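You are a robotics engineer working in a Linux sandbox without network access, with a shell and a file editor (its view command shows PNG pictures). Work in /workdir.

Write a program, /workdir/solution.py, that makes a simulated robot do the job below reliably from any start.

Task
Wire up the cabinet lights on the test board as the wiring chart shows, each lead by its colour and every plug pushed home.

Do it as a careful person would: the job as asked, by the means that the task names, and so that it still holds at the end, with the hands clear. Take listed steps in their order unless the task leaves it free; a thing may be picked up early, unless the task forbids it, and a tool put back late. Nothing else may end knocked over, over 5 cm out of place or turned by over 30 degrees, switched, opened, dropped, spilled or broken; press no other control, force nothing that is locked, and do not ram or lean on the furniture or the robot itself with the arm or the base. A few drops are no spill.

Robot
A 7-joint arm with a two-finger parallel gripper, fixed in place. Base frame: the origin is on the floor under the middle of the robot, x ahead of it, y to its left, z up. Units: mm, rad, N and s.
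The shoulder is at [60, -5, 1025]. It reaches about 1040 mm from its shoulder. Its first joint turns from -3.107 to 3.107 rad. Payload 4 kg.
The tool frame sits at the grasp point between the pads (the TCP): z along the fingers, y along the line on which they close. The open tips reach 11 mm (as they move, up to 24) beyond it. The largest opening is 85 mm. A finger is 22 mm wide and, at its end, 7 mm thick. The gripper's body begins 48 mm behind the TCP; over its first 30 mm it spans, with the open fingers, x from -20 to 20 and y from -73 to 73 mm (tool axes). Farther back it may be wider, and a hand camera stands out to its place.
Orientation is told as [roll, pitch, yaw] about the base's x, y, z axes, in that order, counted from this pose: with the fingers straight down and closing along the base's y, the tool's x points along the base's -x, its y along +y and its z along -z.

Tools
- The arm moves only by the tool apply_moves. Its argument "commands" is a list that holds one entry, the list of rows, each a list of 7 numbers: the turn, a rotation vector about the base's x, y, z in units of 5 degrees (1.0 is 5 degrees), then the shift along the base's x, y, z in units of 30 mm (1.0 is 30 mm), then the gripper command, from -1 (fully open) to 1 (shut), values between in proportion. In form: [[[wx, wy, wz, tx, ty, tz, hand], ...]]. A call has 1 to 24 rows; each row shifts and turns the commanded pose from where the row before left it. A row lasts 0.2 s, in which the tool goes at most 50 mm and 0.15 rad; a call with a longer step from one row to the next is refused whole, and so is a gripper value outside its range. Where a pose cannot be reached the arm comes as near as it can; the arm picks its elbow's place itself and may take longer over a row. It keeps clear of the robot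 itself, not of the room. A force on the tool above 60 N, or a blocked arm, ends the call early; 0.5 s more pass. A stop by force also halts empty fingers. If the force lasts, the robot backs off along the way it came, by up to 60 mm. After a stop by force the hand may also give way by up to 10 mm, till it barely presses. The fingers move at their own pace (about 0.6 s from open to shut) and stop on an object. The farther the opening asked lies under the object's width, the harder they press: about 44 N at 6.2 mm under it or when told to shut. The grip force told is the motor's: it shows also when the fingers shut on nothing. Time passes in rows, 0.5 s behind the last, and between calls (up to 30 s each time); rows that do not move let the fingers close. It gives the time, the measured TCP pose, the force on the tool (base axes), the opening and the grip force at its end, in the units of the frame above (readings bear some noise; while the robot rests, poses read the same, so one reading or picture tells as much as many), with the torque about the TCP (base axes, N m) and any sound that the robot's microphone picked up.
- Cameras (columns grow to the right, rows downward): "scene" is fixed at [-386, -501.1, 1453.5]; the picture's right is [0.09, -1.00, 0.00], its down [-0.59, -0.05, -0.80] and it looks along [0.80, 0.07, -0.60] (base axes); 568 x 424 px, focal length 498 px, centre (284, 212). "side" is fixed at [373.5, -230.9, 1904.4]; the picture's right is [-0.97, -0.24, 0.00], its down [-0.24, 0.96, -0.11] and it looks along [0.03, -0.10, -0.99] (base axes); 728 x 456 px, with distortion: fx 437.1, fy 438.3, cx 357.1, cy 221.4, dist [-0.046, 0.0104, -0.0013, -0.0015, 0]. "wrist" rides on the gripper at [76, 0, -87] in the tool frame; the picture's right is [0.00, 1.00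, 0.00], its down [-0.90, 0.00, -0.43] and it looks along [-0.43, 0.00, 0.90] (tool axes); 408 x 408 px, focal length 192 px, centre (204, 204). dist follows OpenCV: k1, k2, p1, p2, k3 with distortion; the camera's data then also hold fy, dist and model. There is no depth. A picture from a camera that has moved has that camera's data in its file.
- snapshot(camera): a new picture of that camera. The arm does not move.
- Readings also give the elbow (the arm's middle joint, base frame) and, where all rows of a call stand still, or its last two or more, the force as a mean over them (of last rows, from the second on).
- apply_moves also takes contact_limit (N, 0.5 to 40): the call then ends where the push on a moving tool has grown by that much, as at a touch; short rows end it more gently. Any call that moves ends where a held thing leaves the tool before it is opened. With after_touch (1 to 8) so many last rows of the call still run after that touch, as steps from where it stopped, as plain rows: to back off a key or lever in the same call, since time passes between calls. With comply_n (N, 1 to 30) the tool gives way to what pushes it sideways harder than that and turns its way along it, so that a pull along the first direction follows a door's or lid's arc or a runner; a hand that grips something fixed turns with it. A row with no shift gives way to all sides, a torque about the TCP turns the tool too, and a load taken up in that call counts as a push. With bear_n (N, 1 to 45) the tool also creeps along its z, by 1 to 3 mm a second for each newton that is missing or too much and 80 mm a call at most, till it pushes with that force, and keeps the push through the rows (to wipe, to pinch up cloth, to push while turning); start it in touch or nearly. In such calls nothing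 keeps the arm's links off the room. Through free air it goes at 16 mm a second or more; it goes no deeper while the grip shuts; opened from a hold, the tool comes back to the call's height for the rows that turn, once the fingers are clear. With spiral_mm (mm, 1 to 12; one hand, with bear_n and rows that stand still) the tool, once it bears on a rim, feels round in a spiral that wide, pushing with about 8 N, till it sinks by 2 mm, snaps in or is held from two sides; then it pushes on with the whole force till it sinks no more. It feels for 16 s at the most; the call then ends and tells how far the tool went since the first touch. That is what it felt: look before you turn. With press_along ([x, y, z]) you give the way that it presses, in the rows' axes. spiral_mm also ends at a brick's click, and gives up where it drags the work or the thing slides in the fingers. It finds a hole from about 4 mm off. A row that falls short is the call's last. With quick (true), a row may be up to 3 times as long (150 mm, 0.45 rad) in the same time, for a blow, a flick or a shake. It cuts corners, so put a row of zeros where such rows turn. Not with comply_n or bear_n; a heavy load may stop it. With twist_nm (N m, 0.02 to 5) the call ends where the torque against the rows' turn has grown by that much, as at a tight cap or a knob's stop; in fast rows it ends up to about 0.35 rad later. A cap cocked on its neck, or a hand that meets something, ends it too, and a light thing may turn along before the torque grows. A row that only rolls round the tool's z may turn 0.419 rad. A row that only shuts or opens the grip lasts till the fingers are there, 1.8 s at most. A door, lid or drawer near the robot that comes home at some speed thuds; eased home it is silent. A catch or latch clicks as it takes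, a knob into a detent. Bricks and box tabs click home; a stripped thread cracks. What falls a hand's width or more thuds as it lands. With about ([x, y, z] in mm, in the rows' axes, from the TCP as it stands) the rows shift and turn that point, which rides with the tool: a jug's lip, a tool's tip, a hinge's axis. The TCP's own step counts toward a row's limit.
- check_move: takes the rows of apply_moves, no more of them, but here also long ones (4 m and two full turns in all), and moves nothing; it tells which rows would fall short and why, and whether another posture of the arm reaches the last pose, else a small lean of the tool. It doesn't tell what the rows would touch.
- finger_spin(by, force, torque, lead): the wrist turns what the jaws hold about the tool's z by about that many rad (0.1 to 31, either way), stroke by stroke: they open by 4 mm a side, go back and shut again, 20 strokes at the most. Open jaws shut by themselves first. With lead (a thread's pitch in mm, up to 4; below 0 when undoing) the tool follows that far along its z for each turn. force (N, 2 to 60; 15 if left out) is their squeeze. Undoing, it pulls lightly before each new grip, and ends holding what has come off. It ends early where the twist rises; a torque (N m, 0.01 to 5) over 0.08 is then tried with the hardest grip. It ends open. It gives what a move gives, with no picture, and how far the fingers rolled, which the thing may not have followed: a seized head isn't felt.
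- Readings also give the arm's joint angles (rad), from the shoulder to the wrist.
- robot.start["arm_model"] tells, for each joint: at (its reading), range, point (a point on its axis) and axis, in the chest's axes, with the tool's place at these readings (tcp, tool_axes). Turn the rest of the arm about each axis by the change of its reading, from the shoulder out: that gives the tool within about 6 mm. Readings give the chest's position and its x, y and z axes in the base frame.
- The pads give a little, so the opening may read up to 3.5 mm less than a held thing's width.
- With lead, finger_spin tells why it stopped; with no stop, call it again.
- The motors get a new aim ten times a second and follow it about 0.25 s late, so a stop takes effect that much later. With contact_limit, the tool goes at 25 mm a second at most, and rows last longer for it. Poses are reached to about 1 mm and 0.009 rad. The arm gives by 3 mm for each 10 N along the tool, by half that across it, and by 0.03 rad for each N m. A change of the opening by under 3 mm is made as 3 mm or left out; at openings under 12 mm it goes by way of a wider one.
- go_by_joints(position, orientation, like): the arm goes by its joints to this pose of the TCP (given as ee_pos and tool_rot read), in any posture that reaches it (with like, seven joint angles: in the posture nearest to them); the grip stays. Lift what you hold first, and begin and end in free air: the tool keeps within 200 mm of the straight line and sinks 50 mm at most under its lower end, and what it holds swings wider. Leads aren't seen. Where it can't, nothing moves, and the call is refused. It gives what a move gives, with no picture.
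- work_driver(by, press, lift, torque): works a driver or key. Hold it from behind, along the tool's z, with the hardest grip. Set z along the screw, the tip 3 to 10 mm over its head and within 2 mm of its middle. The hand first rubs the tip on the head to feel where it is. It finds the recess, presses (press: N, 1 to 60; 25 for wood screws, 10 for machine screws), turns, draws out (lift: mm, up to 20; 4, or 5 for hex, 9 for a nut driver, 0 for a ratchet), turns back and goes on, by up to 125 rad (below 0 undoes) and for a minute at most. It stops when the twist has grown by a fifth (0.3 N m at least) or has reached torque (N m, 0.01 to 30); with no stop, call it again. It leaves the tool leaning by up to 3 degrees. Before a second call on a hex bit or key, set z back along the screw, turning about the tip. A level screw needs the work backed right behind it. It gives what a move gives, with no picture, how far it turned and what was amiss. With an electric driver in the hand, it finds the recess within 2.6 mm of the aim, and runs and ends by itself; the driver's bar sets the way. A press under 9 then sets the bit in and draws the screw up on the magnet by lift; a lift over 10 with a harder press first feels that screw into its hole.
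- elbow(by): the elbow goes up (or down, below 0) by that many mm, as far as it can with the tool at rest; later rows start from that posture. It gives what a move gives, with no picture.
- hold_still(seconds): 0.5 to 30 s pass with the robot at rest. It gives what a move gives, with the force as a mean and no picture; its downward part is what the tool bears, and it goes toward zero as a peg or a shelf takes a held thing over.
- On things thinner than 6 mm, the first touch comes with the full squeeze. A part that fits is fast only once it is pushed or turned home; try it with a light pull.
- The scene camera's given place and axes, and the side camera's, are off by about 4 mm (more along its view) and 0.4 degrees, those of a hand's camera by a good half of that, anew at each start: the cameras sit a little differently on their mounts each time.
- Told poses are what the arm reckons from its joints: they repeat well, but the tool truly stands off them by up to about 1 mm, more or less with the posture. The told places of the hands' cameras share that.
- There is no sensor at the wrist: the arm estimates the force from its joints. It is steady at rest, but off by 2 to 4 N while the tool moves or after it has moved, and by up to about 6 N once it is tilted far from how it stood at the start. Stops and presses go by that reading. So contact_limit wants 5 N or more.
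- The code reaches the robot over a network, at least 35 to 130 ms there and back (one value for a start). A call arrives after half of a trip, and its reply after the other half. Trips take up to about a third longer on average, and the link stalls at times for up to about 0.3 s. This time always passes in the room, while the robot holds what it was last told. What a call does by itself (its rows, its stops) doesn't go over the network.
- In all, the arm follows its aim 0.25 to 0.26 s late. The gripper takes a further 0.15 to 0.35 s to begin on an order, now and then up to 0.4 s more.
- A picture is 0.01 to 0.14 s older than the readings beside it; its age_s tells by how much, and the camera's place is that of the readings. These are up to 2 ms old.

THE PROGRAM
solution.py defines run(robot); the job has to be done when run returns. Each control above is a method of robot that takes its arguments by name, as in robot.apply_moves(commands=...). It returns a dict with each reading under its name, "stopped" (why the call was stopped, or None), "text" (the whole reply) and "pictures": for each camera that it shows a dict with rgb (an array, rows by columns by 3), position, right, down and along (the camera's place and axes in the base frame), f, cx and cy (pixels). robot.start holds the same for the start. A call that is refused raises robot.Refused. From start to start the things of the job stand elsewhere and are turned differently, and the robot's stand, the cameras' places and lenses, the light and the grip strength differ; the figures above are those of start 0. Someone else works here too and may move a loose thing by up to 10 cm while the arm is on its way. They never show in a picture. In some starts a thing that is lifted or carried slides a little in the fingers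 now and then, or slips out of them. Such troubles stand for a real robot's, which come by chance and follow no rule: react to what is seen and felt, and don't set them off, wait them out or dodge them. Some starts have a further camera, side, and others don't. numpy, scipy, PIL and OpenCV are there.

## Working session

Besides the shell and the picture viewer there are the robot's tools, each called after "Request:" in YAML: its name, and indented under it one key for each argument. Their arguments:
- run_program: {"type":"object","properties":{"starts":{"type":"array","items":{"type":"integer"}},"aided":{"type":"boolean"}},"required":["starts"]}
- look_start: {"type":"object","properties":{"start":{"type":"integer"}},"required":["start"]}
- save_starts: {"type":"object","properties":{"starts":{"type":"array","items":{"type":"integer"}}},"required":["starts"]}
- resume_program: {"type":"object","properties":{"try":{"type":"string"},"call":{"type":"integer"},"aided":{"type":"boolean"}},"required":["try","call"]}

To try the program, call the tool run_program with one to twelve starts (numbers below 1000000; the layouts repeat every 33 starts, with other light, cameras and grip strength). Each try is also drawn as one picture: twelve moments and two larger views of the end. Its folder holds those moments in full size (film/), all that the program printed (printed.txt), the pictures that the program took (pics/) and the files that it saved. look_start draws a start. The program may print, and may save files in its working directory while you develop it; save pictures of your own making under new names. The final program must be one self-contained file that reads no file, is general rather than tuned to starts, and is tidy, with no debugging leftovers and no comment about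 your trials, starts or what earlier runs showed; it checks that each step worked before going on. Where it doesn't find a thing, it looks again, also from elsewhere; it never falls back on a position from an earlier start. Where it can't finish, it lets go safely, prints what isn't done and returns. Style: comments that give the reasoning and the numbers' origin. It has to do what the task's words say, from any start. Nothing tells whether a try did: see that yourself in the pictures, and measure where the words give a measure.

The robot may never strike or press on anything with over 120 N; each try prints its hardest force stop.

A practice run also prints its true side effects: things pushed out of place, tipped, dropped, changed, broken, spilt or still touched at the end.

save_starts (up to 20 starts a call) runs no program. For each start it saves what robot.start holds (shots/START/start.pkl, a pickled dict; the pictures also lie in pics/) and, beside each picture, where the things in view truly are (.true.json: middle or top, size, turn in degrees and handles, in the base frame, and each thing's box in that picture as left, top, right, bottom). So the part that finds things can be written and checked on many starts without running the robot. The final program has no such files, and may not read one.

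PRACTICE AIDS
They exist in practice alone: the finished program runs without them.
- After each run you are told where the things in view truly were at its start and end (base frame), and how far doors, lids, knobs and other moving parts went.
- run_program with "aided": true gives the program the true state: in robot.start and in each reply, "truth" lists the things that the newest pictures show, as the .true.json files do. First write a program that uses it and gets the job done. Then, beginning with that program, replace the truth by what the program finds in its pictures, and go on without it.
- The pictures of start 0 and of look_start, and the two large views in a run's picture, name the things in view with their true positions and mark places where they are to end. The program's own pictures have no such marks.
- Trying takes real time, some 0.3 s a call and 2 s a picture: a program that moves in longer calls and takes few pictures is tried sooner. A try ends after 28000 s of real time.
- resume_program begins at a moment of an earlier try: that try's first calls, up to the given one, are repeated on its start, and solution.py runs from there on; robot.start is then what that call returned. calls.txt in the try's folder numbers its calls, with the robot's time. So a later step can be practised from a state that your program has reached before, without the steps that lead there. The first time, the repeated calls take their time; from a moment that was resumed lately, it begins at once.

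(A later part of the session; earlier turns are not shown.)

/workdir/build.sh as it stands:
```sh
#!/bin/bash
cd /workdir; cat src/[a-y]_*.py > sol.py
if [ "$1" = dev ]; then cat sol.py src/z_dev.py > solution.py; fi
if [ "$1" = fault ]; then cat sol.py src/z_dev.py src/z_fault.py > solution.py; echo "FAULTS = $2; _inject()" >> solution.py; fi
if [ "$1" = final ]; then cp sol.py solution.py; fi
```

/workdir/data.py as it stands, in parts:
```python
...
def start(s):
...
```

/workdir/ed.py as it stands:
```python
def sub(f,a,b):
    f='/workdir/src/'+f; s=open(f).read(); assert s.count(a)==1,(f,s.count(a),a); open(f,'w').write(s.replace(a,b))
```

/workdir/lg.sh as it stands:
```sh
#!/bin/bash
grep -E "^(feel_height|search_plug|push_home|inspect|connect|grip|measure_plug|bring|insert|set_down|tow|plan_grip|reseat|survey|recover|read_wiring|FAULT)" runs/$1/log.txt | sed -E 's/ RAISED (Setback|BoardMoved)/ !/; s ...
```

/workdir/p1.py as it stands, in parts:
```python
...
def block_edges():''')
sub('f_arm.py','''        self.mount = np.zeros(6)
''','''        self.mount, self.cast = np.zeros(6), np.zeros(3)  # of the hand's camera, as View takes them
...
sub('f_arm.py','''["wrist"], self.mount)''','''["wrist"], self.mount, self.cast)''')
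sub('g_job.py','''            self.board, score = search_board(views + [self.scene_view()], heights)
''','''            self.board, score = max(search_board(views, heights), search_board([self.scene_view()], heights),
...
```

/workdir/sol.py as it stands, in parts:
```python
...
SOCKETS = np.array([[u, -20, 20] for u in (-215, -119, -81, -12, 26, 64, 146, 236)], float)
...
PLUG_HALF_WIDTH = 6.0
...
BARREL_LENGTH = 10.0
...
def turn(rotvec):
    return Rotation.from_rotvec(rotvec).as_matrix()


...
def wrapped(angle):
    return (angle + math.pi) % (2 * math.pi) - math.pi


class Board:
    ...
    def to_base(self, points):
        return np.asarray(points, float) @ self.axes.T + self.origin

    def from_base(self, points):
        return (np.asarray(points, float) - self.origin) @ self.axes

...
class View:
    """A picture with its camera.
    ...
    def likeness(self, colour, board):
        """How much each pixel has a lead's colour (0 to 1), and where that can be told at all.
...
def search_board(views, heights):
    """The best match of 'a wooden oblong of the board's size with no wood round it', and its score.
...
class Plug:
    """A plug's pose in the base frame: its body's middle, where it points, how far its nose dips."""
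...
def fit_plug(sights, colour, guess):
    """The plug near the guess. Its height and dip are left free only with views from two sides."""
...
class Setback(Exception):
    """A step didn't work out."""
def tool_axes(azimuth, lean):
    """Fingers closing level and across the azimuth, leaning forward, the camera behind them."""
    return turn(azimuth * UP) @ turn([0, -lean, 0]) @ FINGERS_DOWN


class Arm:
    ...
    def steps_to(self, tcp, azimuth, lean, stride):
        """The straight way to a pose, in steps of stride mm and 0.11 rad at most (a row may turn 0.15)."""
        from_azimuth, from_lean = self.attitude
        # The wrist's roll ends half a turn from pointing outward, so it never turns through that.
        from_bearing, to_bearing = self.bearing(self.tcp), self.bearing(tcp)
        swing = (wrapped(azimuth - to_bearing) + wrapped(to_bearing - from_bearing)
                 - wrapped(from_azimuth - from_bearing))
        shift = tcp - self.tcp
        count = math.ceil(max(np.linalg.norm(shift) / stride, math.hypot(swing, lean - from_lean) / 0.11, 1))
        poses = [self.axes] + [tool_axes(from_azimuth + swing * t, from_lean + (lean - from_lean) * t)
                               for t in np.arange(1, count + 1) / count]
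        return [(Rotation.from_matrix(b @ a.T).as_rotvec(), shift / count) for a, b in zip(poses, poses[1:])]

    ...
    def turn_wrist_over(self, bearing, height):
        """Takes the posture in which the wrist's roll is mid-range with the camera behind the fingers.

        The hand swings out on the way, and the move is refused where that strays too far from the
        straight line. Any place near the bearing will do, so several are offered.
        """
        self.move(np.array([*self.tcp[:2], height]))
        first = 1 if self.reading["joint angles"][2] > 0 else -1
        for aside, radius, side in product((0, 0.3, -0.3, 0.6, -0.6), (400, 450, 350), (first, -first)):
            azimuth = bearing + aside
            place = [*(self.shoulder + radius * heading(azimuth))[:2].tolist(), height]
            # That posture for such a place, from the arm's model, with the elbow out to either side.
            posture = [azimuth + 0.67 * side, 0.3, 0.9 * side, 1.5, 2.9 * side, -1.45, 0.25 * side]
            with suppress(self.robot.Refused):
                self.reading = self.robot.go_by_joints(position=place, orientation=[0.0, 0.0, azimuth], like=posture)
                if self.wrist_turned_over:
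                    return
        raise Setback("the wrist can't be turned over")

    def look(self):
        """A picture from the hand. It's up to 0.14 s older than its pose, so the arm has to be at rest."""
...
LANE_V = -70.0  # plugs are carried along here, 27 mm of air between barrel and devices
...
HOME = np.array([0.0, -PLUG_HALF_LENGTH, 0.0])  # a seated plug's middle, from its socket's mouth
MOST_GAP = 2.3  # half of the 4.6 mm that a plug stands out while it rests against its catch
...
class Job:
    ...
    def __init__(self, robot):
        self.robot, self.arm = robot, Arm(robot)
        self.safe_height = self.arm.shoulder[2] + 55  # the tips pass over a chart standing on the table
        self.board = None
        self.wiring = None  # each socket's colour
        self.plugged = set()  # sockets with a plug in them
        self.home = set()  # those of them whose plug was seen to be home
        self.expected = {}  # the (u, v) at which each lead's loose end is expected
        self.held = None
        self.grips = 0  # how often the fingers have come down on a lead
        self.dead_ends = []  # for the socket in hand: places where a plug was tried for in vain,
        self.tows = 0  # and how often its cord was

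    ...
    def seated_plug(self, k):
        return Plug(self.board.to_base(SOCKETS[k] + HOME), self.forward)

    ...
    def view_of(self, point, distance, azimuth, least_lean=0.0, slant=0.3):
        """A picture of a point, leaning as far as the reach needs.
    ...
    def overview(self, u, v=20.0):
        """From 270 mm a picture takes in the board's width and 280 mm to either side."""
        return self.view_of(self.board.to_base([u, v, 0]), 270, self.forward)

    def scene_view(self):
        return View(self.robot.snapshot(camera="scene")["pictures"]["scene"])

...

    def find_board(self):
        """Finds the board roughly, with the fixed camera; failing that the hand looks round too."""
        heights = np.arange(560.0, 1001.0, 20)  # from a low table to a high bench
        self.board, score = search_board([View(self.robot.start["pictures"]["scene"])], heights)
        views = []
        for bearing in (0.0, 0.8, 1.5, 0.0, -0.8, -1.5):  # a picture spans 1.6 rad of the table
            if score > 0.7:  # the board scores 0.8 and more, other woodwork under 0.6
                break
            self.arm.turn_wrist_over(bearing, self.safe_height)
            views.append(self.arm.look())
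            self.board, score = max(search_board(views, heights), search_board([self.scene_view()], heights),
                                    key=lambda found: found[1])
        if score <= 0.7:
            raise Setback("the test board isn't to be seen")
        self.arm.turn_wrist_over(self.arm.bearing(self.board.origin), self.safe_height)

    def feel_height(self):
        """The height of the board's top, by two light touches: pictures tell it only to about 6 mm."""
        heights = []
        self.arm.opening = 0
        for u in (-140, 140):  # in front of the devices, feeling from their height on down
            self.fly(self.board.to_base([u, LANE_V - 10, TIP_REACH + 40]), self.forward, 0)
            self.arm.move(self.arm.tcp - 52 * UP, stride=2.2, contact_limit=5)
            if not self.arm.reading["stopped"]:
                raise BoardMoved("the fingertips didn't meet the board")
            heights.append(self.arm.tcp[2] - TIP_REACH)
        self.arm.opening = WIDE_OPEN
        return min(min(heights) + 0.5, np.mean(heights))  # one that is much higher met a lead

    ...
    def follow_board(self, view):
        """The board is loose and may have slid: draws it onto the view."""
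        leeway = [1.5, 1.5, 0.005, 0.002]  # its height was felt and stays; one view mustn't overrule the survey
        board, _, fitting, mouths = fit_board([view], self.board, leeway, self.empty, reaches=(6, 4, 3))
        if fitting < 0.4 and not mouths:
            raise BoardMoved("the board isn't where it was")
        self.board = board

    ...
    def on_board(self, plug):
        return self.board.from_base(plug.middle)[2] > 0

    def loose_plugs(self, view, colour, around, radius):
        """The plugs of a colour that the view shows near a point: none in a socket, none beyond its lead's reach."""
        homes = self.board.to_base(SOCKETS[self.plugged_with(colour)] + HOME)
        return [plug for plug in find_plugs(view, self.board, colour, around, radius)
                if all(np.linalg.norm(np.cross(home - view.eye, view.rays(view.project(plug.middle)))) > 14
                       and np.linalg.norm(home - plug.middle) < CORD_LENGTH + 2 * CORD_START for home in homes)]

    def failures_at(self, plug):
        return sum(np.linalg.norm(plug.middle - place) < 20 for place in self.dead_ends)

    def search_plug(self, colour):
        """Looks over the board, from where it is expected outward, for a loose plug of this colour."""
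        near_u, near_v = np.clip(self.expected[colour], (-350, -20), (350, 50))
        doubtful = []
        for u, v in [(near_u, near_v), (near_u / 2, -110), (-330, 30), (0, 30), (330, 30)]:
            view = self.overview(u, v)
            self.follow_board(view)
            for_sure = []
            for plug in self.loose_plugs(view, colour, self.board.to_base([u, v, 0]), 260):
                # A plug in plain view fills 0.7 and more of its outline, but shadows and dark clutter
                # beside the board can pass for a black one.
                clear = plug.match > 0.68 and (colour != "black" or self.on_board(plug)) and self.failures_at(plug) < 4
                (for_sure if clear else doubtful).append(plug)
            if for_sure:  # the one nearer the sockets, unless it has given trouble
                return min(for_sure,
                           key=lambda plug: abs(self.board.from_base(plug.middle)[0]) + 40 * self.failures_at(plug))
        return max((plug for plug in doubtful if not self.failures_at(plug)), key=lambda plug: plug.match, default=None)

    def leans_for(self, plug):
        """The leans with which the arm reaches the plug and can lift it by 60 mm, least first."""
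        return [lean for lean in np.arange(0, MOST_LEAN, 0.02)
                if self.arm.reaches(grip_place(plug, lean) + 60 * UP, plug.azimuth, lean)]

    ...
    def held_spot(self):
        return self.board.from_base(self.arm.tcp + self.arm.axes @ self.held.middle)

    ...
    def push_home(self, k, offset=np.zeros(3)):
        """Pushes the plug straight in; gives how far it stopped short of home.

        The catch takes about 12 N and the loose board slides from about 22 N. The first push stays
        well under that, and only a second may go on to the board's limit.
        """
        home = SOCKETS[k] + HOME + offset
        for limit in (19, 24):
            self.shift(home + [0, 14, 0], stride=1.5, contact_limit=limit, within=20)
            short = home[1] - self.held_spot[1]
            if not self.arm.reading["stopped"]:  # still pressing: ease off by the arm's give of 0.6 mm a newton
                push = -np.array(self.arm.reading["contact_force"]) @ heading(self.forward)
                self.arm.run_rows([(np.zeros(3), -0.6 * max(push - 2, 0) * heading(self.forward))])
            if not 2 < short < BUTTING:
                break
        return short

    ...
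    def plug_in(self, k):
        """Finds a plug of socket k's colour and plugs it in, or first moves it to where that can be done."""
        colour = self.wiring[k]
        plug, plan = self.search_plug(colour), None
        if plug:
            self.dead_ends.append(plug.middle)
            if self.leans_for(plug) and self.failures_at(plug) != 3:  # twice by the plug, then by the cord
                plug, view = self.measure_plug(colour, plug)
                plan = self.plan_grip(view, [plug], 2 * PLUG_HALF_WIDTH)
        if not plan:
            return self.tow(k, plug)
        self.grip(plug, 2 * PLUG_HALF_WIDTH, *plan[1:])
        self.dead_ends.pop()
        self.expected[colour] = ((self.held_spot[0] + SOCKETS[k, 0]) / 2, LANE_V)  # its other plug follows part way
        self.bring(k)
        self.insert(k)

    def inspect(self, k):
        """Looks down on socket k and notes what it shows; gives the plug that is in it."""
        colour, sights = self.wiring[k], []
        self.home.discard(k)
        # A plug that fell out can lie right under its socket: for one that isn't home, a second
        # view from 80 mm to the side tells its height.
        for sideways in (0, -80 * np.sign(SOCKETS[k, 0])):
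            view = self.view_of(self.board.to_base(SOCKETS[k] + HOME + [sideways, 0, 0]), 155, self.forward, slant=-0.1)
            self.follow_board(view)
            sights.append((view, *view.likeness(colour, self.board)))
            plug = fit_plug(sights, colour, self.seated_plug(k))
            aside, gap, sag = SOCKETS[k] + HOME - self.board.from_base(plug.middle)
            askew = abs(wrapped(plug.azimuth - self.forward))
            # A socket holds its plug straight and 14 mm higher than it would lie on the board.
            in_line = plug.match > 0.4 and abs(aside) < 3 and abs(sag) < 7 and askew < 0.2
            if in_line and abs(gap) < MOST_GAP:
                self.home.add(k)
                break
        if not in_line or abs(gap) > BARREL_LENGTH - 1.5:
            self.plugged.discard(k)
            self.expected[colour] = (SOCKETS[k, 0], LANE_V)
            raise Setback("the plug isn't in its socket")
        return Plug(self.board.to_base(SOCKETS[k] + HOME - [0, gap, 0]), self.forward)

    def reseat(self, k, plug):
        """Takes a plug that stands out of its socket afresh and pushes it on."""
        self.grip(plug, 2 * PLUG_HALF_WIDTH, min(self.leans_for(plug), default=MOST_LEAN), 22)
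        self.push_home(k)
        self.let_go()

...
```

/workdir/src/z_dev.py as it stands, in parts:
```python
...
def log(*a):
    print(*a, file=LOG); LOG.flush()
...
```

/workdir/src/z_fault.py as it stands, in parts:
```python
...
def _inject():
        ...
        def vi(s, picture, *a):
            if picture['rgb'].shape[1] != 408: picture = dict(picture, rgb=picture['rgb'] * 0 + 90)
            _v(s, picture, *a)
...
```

```bash
cd /workdir && cat > p2.py <<'E'
from ed import sub
sub('f_arm.py','''        shift = tcp - self.tcp
        count = math.ceil(max(np.linalg.norm(shift) / stride, math.hypot(swing, lean - from_lean) / 0.11, 1))
        poses = [self.axes] + [tool_axes(from_azimuth + swing * t, from_lean + (lean - from_lean) * t)
                               for t in np.arange(1, count + 1) / count]
''','''        cant = Rotation.from_matrix(self.axes @ tool_axes(from_azimuth, from_lean).T).as_rotvec()  # to level out
        shift, angle = tcp - self.tcp, math.hypot(swing, lean - from_lean) + np.linalg.norm(cant)
        count = math.ceil(max(np.linalg.norm(shift) / stride, angle / 0.11, 1))
        poses = [turn((1 - t) * cant) @ tool_axes(from_azimuth + swing * t, from_lean + (lean - from_lean) * t)
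                 for t in np.linspace(0, 1, count + 1)]
''')
sub('f_arm.py','''                if self.wrist_turned_over:
                    return
''','''                if self.wrist_turned_over and not self.reading["stopped"]:
                    return
''')
old=open('src/g_job.py').read()
a=old.index('    def find_board(self):'); b=old.index('    def feel_height(self):')
sub('g_job.py',old[a:b],'''    def find_board(self):
        """Finds the board roughly, with the fixed cameras; failing that the hand looks round too."""
        heights = np.arange(560.0, 1001.0, 20)  # from a low table to a high bench
        # A picture from the hand spans 1.6 rad of the table. The side where the hand is comes first,
        # and it keeps ahead of the robot, away from whatever stands beside it.
        side = math.copysign(0.8, self.arm.bearing(self.arm.tcp))

        def pictures():
            for camera in ("scene", "side"):
                if camera in self.robot.start["pictures"]:
                    yield [View(self.robot.start["pictures"][camera])]
            from_hand = []
            for bearing in (0.0, side, 0.0, -side):
                self.arm.turn_wrist_over(bearing, self.safe_height)
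                from_hand.append(self.arm.look())
                yield from_hand
                yield [self.scene_view()]  # the arm may have been in its way

        for views in pictures():
            board, score = search_board(views, heights)
            if score > 0.7:  # the board scores 0.8 and more, other woodwork under 0.6
                self.board = board
                return self.arm.turn_wrist_over(self.arm.bearing(board.origin), self.safe_height)
        raise Setback("the test board isn't to be seen")

''')
a=old.index('    def search_plug(self, colour):'); b=old.index('    def leans_for(self, plug):')
sub('g_job.py',old[a:b],'''    def search_plug(self, k):
        """Looks over the board, from where it is expected outward, for a loose plug for socket k."""
        colour, doubtful = self.wiring[k], []

        def bother(plug):
            """The nearer plug comes first, as it may lie in the other's way, unless it has given trouble."""
            return np.linalg.norm(plug.middle - self.seated_plug(k).middle) + 40 * self.failures_at(plug)

        near_u, near_v = np.clip(self.expected[colour], (-350, -20), (350, 50))
        for u, v in [(near_u, near_v), (near_u / 2, -110), (-330, 30), (0, 30), (330, 30)]:
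            view = self.overview(u, v)
            self.follow_board(view)
            for_sure = []
            for plug in self.loose_plugs(view, colour, self.board.to_base([u, v, 0]), 260):
                # A plug in plain view fills 0.7 and more of its outline, less in the shade under the
                # socket. Shadows and dark clutter beside the board can pass for a black one.
                clear = (plug.match > 0.68 or bother(plug) < 60) and (colour != "black" or self.on_board(plug))
                (for_sure if clear and self.failures_at(plug) < 4 else doubtful).append(plug)
            if for_sure:
                return min(for_sure, key=bother)
        return max((plug for plug in doubtful if not self.failures_at(plug)), key=lambda plug: plug.match, default=None)

''')
sub('g_job.py','plug, plan = self.search_plug(colour), None','plug, plan = self.search_plug(k), None')
sub('g_job.py','# those of them whose plug was seen to be home','# those of them whose plug was last heard or seen to be home')
sub('g_job.py','''            short = home[1] - self.held_spot[1]
''','''            short = home[1] - self.held_spot[1]
            if "heard: snap" in self.arm.reading["text"]:  # the catch took, however the plug has slid in the fingers
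                short = 0.0
                self.home.add(k)
''')
a=old.index('    def inspect(self, k):'); b=old.index('    def reseat(self, k, plug):')
sub('g_job.py',old[a:b],'''    def inspect(self, k):
        """Looks down on socket k and notes what it shows; gives the plug that is in it."""
        colour, sights = self.wiring[k], []
        was_home = k in self.home
        self.home.discard(k)
        # A plug that fell can lie right under its socket. Unless it was home and still looks it, a
        # second view from 80 mm to the side tells its height.
        for sideways in (0, -80 * np.sign(SOCKETS[k, 0])):
            view = self.view_of(self.board.to_base(SOCKETS[k] + HOME + [sideways, 0, 0]), 155, self.forward, slant=-0.1)
            self.follow_board(view)
            sights.append((view, *view.likeness(colour, self.board)))
            plug = fit_plug(sights, colour, self.seated_plug(k))
            aside, gap, sag = SOCKETS[k] + HOME - self.board.from_base(plug.middle)
            askew = abs(wrapped(plug.azimuth - self.forward))
            # A socket holds its plug straight and 14 mm higher than it would lie on the board.
            in_line = plug.match > 0.4 and abs(aside) < PLUG_HALF_WIDTH and abs(sag) < 7 and askew < 0.2
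            if in_line and math.hypot(aside / 2, gap) < MOST_GAP and (was_home or len(sights) > 1):
                self.home.add(k)
                break
        if not in_line or abs(gap) > BARREL_LENGTH - 1.5:
            self.plugged.discard(k)
            self.expected[colour] = (SOCKETS[k, 0], LANE_V)
            raise Setback("the plug isn't in its socket")
        return Plug(self.board.to_base(SOCKETS[k] + HOME - [0, gap, 0]), self.forward)

''')
E
python p2.py; sed -i 's/if in_line and math.hypot(aside \/ 2, gap) < MOST_GAP and (was_home/if in_line and abs(aside) < 3 and abs(gap) < MOST_GAP and (was_home/' src/g_job.py; ./build.sh; awk 'length>120{print FNR": "length}' sol.py; python -c "import sol"
python - <<'E'
# doubtful matches near the sockets in undisturbed logs: would they now be tried?
import glob,re
n=0
for f in sorted(glob.glob('/workdir/runs/017*/log.txt')+glob.glob('/workdir/runs/024*/log.txt')):
    tag=''
    for l in open(f):
        m=re.search(r'pic \d+ (\w+)',l)
        if m: tag=m[1]
        if l.startswith('loose_plugs') and tag=='search_plug':
            n+=1
            for u,v,z,mm in re.findall(r'Plug\(\[\s*(\S+)\s+(\S+)\s+(\S+?)\s*\] az\S+ dip\S+ m(\S+)\)',l):
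                if float(mm)<=0.68: print(f[14:-8],u,v,z,mm)
print(n,'searches')
E
```

```text
Traceback (most recent call last):
  File "<stdin>", line 12, in <module>
ValueError: could not convert string to float: '0.89)'
```

```bash
cd /workdir && python - <<'E'
import glob,re
n=0
for f in sorted(glob.glob('/workdir/runs/017*/log.txt')+glob.glob('/workdir/runs/024*/log.txt')):
    tag=''
    for l in open(f):
        m=re.search(r'pic \d+ (\w+)',l)
        if m: tag=m[1]
        if l.startswith('loose_plugs') and tag=='search_plug':
            n+=1
            for u,v,z,mm in re.findall(r'Plug\(\[\s*(\S+)\s+(\S+)\s+(\S+?)\s*\] az\S+ dip\S+ m([\d.]+)',l):
                if float(mm)<=0.68: print(f[14:-8],u,v,z,mm)
print(n,'searches')
E
sed -i "s/if picture\['rgb'\].shape\[1\] != 408: picture/if picture['rgb'].shape[1] != 408: picture/" src/z_fault.py; ./build.sh fault "dict(drop=3, slide=2, board=1, blind=1)"
```

```text
017_start110 -460.4 -195.7 -15. 0.62
017_start111 -549.9 -51.7 -15. 0.63
017_start113 -250.9 -200.5 -15. 0.65
024_start23 -458.3 -187.3 -15. 0.64
024_start5 -298.1 -201.9 -15. 0.61
96 searches
```

Request:
run_program:
  starts: [1,18,25,29,3,20]
  aided: true

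```text
start 1: the program ran to its end; ended at 694 s after 340 calls; force stops 0; side effects: none; picture: runs/030_start1/film.png
truly, at the start (base frame, mm): black lead middle [716.0, -143.0, 763.0]; black plug middle [805.0, -201.0, 767.0], turned -139.0 degrees; black plug middle [763.0, -238.0, 767.0], turned -139.0 degrees; red lead middle [649.0, -202.0, 763.0]; red plug middle [737.0, -261.0, 767.0], turned -139.0 degrees; red plug middle [695.0, -297.0, 767.0], turned -139.0 degrees; blue lead middle [93.0, -691.0, 763.0]; blue plug middle [181.0, -749.0, 767.0], turned -139.0 degrees; blue plug middle [139.0, -786.0, 767.0], turned -139.0 degrees; yellow lead middle [160.0, -631.0, 763.0]; yellow plug middle [249.0, -689.0, 767.0], turned -139.0 degrees; yellow plug middle [207.0, -726.0, 767.0], turned -139.0 degrees
truly, at the end (base frame, mm): black lead middle [468.0, -231.0, 761.0]; black plug middle [565.0, -276.0, 781.0], turned -137.0 degrees; black plug middle [494.0, -340.0, 781.0], turned -137.0 degrees; red lead middle [373.0, -316.0, 761.0]; red plug middle [466.0, -366.0, 781.0], turned -137.0 degrees; red plug middle [415.0, -413.0, 781.0], turned -137.0 degrees; blue lead middle [252.0, -445.0, 767.0]; blue plug middle [387.0, -438.0, 781.0], turned -137.0 degrees; blue plug middle [233.0, -580.0, 781.0], turned -138.0 degrees; yellow lead middle [262.0, -418.0, 761.0]; yellow plug middle [359.0, -464.0, 781.0], turned -137.0 degrees; yellow plug middle [298.0, -519.0, 780.0], turned -138.0 degrees; light test board middle [429.0, -445.0, 772.0], turned -137.0 degrees; wiring chart middle [657.0, -610.0, 877.0], turned -126.0 degrees
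yellow plug, splitter B: the board isn't where it was
yellow plug, splitter B: the lead slipped out of the fingers
blue plug, bar light IN: the board isn't where it was
blue plug, bar light IN: the plug isn't in its socket
blue plug, bar light IN: the lead slipped out of the fingers
sim 693.8 calls 340 pics 86 real 1518

start 18: the program ran to its end; ended at 1719 s after 997 calls; force stops 0; side effects: none; picture: runs/030_start18/film.png
truly, at the start (base frame, mm): black lead middle [688.0, -151.0, 763.0]; black plug middle [783.0, -196.0, 767.0], turned -131.0 degrees; black plug middle [747.0, -238.0, 767.0], turned -131.0 degrees; red lead middle [629.0, -219.0, 763.0]; red plug middle [725.0, -264.0, 767.0], turned -131.0 degrees; red plug middle [688.0, -307.0, 767.0], turned -131.0 degrees; blue lead middle [146.0, -779.0, 763.0]; blue plug middle [242.0, -825.0, 767.0], turned -131.0 degrees; blue plug middle [205.0, -867.0, 767.0], turned -131.0 degrees; yellow lead middle [205.0, -711.0, 763.0]; yellow plug middle [300.0, -756.0, 767.0], turned -131.0 degrees; yellow plug middle [264.0, -799.0, 767.0], turned -131.0 degrees; light test board middle [440.0, -485.0, 772.0], turned -131.0 degrees
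truly, at the end (base frame, mm): black lead middle [452.0, -272.0, 761.0]; black plug middle [555.0, -302.0, 781.0], turned -130.0 degrees; black plug middle [493.0, -375.0, 781.0], turned -130.0 degrees; red lead middle [370.0, -366.0, 761.0]; red plug middle [469.0, -404.0, 781.0], turned -130.0 degrees; red plug middle [424.0, -457.0, 781.0], turned -130.0 degrees; blue lead middle [270.0, -512.0, 784.0]; blue plug middle [265.0, -647.0, 781.0], turned 50.0 degrees; blue plug middle [400.0, -486.0, 780.0], turned -42.0 degrees; yellow lead middle [273.0, -500.0, 775.0]; yellow plug middle [375.0, -515.0, 782.0], turned -130.0 degrees; yellow plug middle [322.0, -577.0, 781.0], turned -130.0 degrees; light test board middle [442.0, -488.0, 772.0], turned -130.0 degrees; wiring chart middle [620.0, -647.0, 877.0], turned -134.0 degrees
truly, parts that move: laser bracket slides from 0 (shut) to 160 (open) mm: -0 at the start, -0 to -0 on the way, -0 at the end; laser pole crank turns from 0 (shut) to 2880 (open) degrees: -0 at the start, -0 to -0 on the way, -0 at the end
yellow plug, splitter B: the board isn't where it was
yellow plug, splitter B: the lead slipped out of the fingers
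yellow plug, splitter B: the plug doesn't enter its socket
yellow plug, splitter B: the plug isn't in its socket
blue plug, splitter A: the lead slipped out of the fingers
blue plug, splitter A: the fingers met something on their way down
blue plug, splitter A: the fingers met something on their way down
blue plug, splitter A: the lead slipped out of the fingers
blue plug, splitter A: the fingers met something on their way down
blue plug, splitter A: the fingers met something on their way down
blue plug, splitter A: the plug isn't in its socket
blue plug, bar light IN: the plug doesn't enter its socket
blue plug, bar light IN: the fingers missed their hold
blue plug, bar light IN: the fingers missed their hold
yellow plug, splitter B: the plug isn't in its socket
yellow plug, splitter B: the lead is caught, or the hand is in the way of something
yellow plug, splitter B: the plug isn't where it was
yellow plug, splitter B: the lead is caught, or the hand is in the way of something
yellow plug, splitter B: the lead is caught, or the hand is in the way of something
yellow plug, splitter B: there is no room for the fingers along the cord
yellow plug, splitter B: there is no room for the fingers along the cord
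yellow plug, puck light IN: the plug isn't in its socket
blue plug, splitter A: the plug isn't in its socket
blue plug, splitter A: the plug isn't in its socket
blue plug, splitter A: the fingers met something on their way down
blue plug, splitter A: the fingers met something on their way down
blue plug, splitter A: there is no room for the fingers along the cord
sim 1719.1 calls 997 pics 231 real 4335

start 25: the program ran to its end; ended at 76 s after 16 calls; force stops 0; side effects: none; picture: runs/030_start25/film.png
truly, at the start (base frame, mm): black lead middle [628.0, -159.0, 763.0]; black plug middle [715.0, -218.0, 767.0], turned -139.0 degrees; black plug middle [673.0, -254.0, 767.0], turned -139.0 degrees; red lead middle [559.0, -217.0, 763.0]; red plug middle [647.0, -276.0, 767.0], turned -139.0 degrees; red plug middle [605.0, -313.0, 767.0], turned -139.0 degrees; blue lead middle [-2.0, -699.0, 763.0]; blue plug middle [85.0, -758.0, 767.0], turned -139.0 degrees; blue plug middle [43.0, -794.0, 767.0], turned -139.0 degrees; yellow lead middle [66.0, -640.0, 763.0]; yellow plug middle [154.0, -699.0, 767.0], turned -139.0 degrees; yellow plug middle [111.0, -736.0, 767.0], turned -139.0 degrees; light test board middle [332.0, -452.0, 772.0], turned -139.0 degrees; wiring chart middle [545.0, -642.0, 877.0], turned -136.0 degrees
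truly, at the end (base frame, mm): black lead middle [628.0, -159.0, 763.0]; black plug middle [715.0, -218.0, 767.0], turned -139.0 degrees; black plug middle [673.0, -254.0, 767.0], turned -139.0 degrees; red lead middle [559.0, -217.0, 763.0]; red plug middle [647.0, -276.0, 767.0], turned -139.0 degrees; red plug middle [605.0, -313.0, 767.0], turned -139.0 degrees; blue lead middle [-2.0, -699.0, 763.0]; blue plug middle [85.0, -758.0, 767.0], turned -139.0 degrees; blue plug middle [43.0, -794.0, 767.0], turned -139.0 degrees; yellow lead middle [66.0, -640.0, 763.0]; yellow plug middle [154.0, -699.0, 767.0], turned -139.0 degrees; yellow plug middle [111.0, -736.0, 767.0], turned -139.0 degrees
Stopped: the test board isn't to be seen
Not done: the plug for driver OUT
Not done: the plug for sensor IN
Not done: the plug for sensor OUT
Not done: the plug for splitter IN
Not done: the plug for splitter A
Not done: the plug for splitter B
Not done: the plug for puck light IN
Not done: the plug for bar light IN
sim 68.0 calls 16 pics 8 real 166

start 29: the program ran to its end; ended at 73 s after 16 calls; force stops 0; side effects: none; picture: runs/030_start29/film.png
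truly, at the start (base frame, mm): black lead middle [683.0, -178.0, 763.0]; black plug middle [776.0, -228.0, 767.0], turned -134.0 degrees; black plug middle [738.0, -269.0, 767.0], turned -134.0 degrees; red lead middle [621.0, -244.0, 763.0]; red plug middle [714.0, -293.0, 767.0], turned -134.0 degrees; red plug middle [676.0, -334.0, 767.0], turned -134.0 degrees; blue lead middle [112.0, -780.0, 763.0]; blue plug middle [205.0, -830.0, 767.0], turned -134.0 degrees; blue plug middle [166.0, -871.0, 767.0], turned -134.0 degrees; yellow lead middle [173.0, -715.0, 763.0]; yellow plug middle [267.0, -765.0, 767.0], turned -134.0 degrees; yellow plug middle [228.0, -806.0, 767.0], turned -134.0 degrees
truly, at the end (base frame, mm): black lead middle [683.0, -178.0, 763.0]; black plug middle [776.0, -228.0, 767.0], turned -134.0 degrees; black plug middle [738.0, -269.0, 767.0], turned -134.0 degrees; red lead middle [621.0, -244.0, 763.0]; red plug middle [714.0, -293.0, 767.0], turned -134.0 degrees; red plug middle [676.0, -334.0, 767.0], turned -134.0 degrees; blue lead middle [112.0, -780.0, 763.0]; blue plug middle [205.0, -830.0, 767.0], turned -134.0 degrees; blue plug middle [166.0, -871.0, 767.0], turned -134.0 degrees; yellow lead middle [173.0, -715.0, 763.0]; yellow plug middle [267.0, -765.0, 767.0], turned -134.0 degrees; yellow plug middle [228.0, -806.0, 767.0], turned -134.0 degrees
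Stopped: the test board isn't to be seen
Not done: the plug for driver OUT
Not done: the plug for sensor IN
Not done: the plug for sensor OUT
Not done: the plug for splitter IN
Not done: the plug for splitter A
Not done: the plug for splitter B
Not done: the plug for puck light IN
Not done: the plug for bar light IN
sim 65.7 calls 16 pics 8 real 157

start 3: the program ran to its end; ended at 719 s after 368 calls; force stops 0; side effects: none; picture: runs/030_start3/film.png
truly, at the start (base frame, mm): black lead middle [34.0, 632.0, 763.0]; black plug middle [82.0, 726.0, 767.0], turned -42.0 degrees; black plug middle [123.0, 688.0, 767.0], turned -42.0 degrees; red lead middle [100.0, 571.0, 763.0]; red plug middle [148.0, 665.0, 767.0], turned -42.0 degrees; red plug middle [190.0, 628.0, 767.0], turned -42.0 degrees; blue lead middle [648.0, 73.0, 763.0]; blue plug middle [696.0, 168.0, 767.0], turned -42.0 degrees; blue plug middle [737.0, 130.0, 767.0], turned -42.0 degrees; yellow lead middle [581.0, 134.0, 763.0]; yellow plug middle [629.0, 228.0, 767.0], turned -42.0 degrees; yellow plug middle [670.0, 190.0, 767.0], turned -42.0 degrees; light test board middle [361.0, 375.0, 772.0], turned -42.0 degrees
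truly, at the end (base frame, mm): black lead middle [145.0, 395.0, 760.0]; black plug middle [180.0, 495.0, 781.0], turned -42.0 degrees; black plug middle [251.0, 431.0, 781.0], turned -42.0 degrees; red lead middle [238.0, 309.0, 759.0]; red plug middle [279.0, 405.0, 781.0], turned -42.0 degrees; red plug middle [330.0, 359.0, 781.0], turned -42.0 degrees; blue lead middle [379.0, 197.0, 767.0]; blue plug middle [358.0, 333.0, 780.0], turned -42.0 degrees; blue plug middle [513.0, 192.0, 781.0], turned -43.0 degrees; yellow lead middle [350.0, 206.0, 760.0]; yellow plug middle [386.0, 307.0, 781.0], turned -42.0 degrees; yellow plug middle [447.0, 252.0, 781.0], turned -42.0 degrees; light test board middle [361.0, 375.0, 772.0], turned -42.0 degrees; wiring chart middle [556.0, 649.0, 877.0], turned -37.0 degrees
truly, parts that move: laser bracket slides from 0 (shut) to 160 (open) mm: -0 at the start, -0 to -0 on the way, -0 at the end
yellow plug, splitter B: the lead slipped out of the fingers
yellow plug, splitter B: the lead slipped out of the fingers
yellow plug, puck light IN: the board isn't where it was
yellow plug, puck light IN: the plug isn't in its socket
blue plug, splitter A: the lead slipped out of the fingers
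blue plug, splitter A: the plug doesn't enter its socket
sim 718.9 calls 368 pics 88 real 1652

start 20: the program ran to its end; ended at 655 s after 323 calls; force stops 0; side effects: none; picture: runs/030_start20/film.png
truly, at the start (base frame, mm): black lead middle [632.0, -57.0, 763.0]; black plug middle [726.0, -105.0, 767.0], turned -133.0 degrees; black plug middle [688.0, -147.0, 767.0], turned -133.0 degrees; red lead middle [571.0, -123.0, 763.0]; red plug middle [665.0, -172.0, 767.0], turned -133.0 degrees; red plug middle [627.0, -213.0, 767.0], turned -133.0 degrees; blue lead middle [69.0, -667.0, 763.0]; blue plug middle [163.0, -715.0, 767.0], turned -133.0 degrees; blue plug middle [125.0, -757.0, 767.0], turned -133.0 degrees; yellow lead middle [130.0, -601.0, 763.0]; yellow plug middle [224.0, -649.0, 767.0], turned -133.0 degrees; yellow plug middle [186.0, -690.0, 767.0], turned -133.0 degrees
truly, at the end (base frame, mm): black lead middle [394.0, -166.0, 761.0]; black plug middle [494.0, -202.0, 781.0], turned -133.0 degrees; black plug middle [429.0, -273.0, 781.0], turned -133.0 degrees; red lead middle [307.0, -259.0, 760.0]; red plug middle [403.0, -301.0, 781.0], turned -133.0 degrees; red plug middle [357.0, -351.0, 781.0], turned -133.0 degrees; blue lead middle [196.0, -398.0, 767.0]; blue plug middle [331.0, -379.0, 781.0], turned -132.0 degrees; blue plug middle [189.0, -533.0, 781.0], turned -133.0 degrees; yellow lead middle [203.0, -372.0, 761.0]; yellow plug middle [305.0, -407.0, 781.0], turned -133.0 degrees; yellow plug middle [249.0, -467.0, 781.0], turned -132.0 degrees; light test board middle [373.0, -383.0, 772.0], turned -133.0 degrees; wiring chart middle [560.0, -631.0, 877.0], turned -147.0 degrees
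truly, parts that move: laser bracket slides from 0 (shut) to 160 (open) mm: -0 at the start, -0 to -0 on the way, -0 at the end
yellow plug, splitter B: the lead slipped out of the fingers
yellow plug, splitter B: the lead slipped out of the fingers
blue plug, splitter A: the board isn't where it was
red plug, sensor OUT: the plug doesn't enter its socket
sim 654.9 calls 323 pics 76 real 1499
```

```bash
cd /workdir && ls && cat build.sh && wc -l src/*.py && ./lg.sh 030_start25 200 | head -60; echo ------; ./lg.sh 030_start29 200 | head -60
```

```text
R0.pkl
R1.pkl
ba1.pkl
ba1.py
base.py
build.sh
cfg.txt
chk.py
coarse.pkl
data.py
dv.py
ed.py
ev.py
ex.py
final_v1.py
final_v3.py
geo.py
lg.sh
log.txt
mont.py
o0.txt
o1.txt
o2.txt
o3.txt
p1.py
p2.py
pics
raw.py
runs
sc.py
shots
show.py
sol.py
solution.py
src
start0
t1.py
t10.py
t11.py
t12.py
t13.py
t14.py
t15.py
t16.py
t17.py
t18.py
t19.py
t2.py
t20.py
t21.py
t22.py
t23.py
t24.py
t25.py
t26.py
t27.py
t3.py
t4.py
t5.py
t6.py
t6b.py
t7.py
t8.py
t9.py
v
#!/bin/bash
cd /workdir; cat src/[a-y]_*.py > sol.py
if [ "$1" = dev ]; then cat sol.py src/z_dev.py > solution.py; fi
if [ "$1" = fault ]; then cat sol.py src/z_dev.py src/z_fault.py > solution.py; echo "FAULTS = $2; _inject()" >> solution.py; fi
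if [ "$1" = final ]; then cp sol.py solution.py; fi
   88 src/a_model.py
  116 src/b_view.py
  186 src/c_board.py
  172 src/d_plug.py
   46 src/e_chart.py
  149 src/f_arm.py
  571 src/g_job.py
   78 src/z_dev.py
   47 src/z_fault.py
 1453 total

------
```

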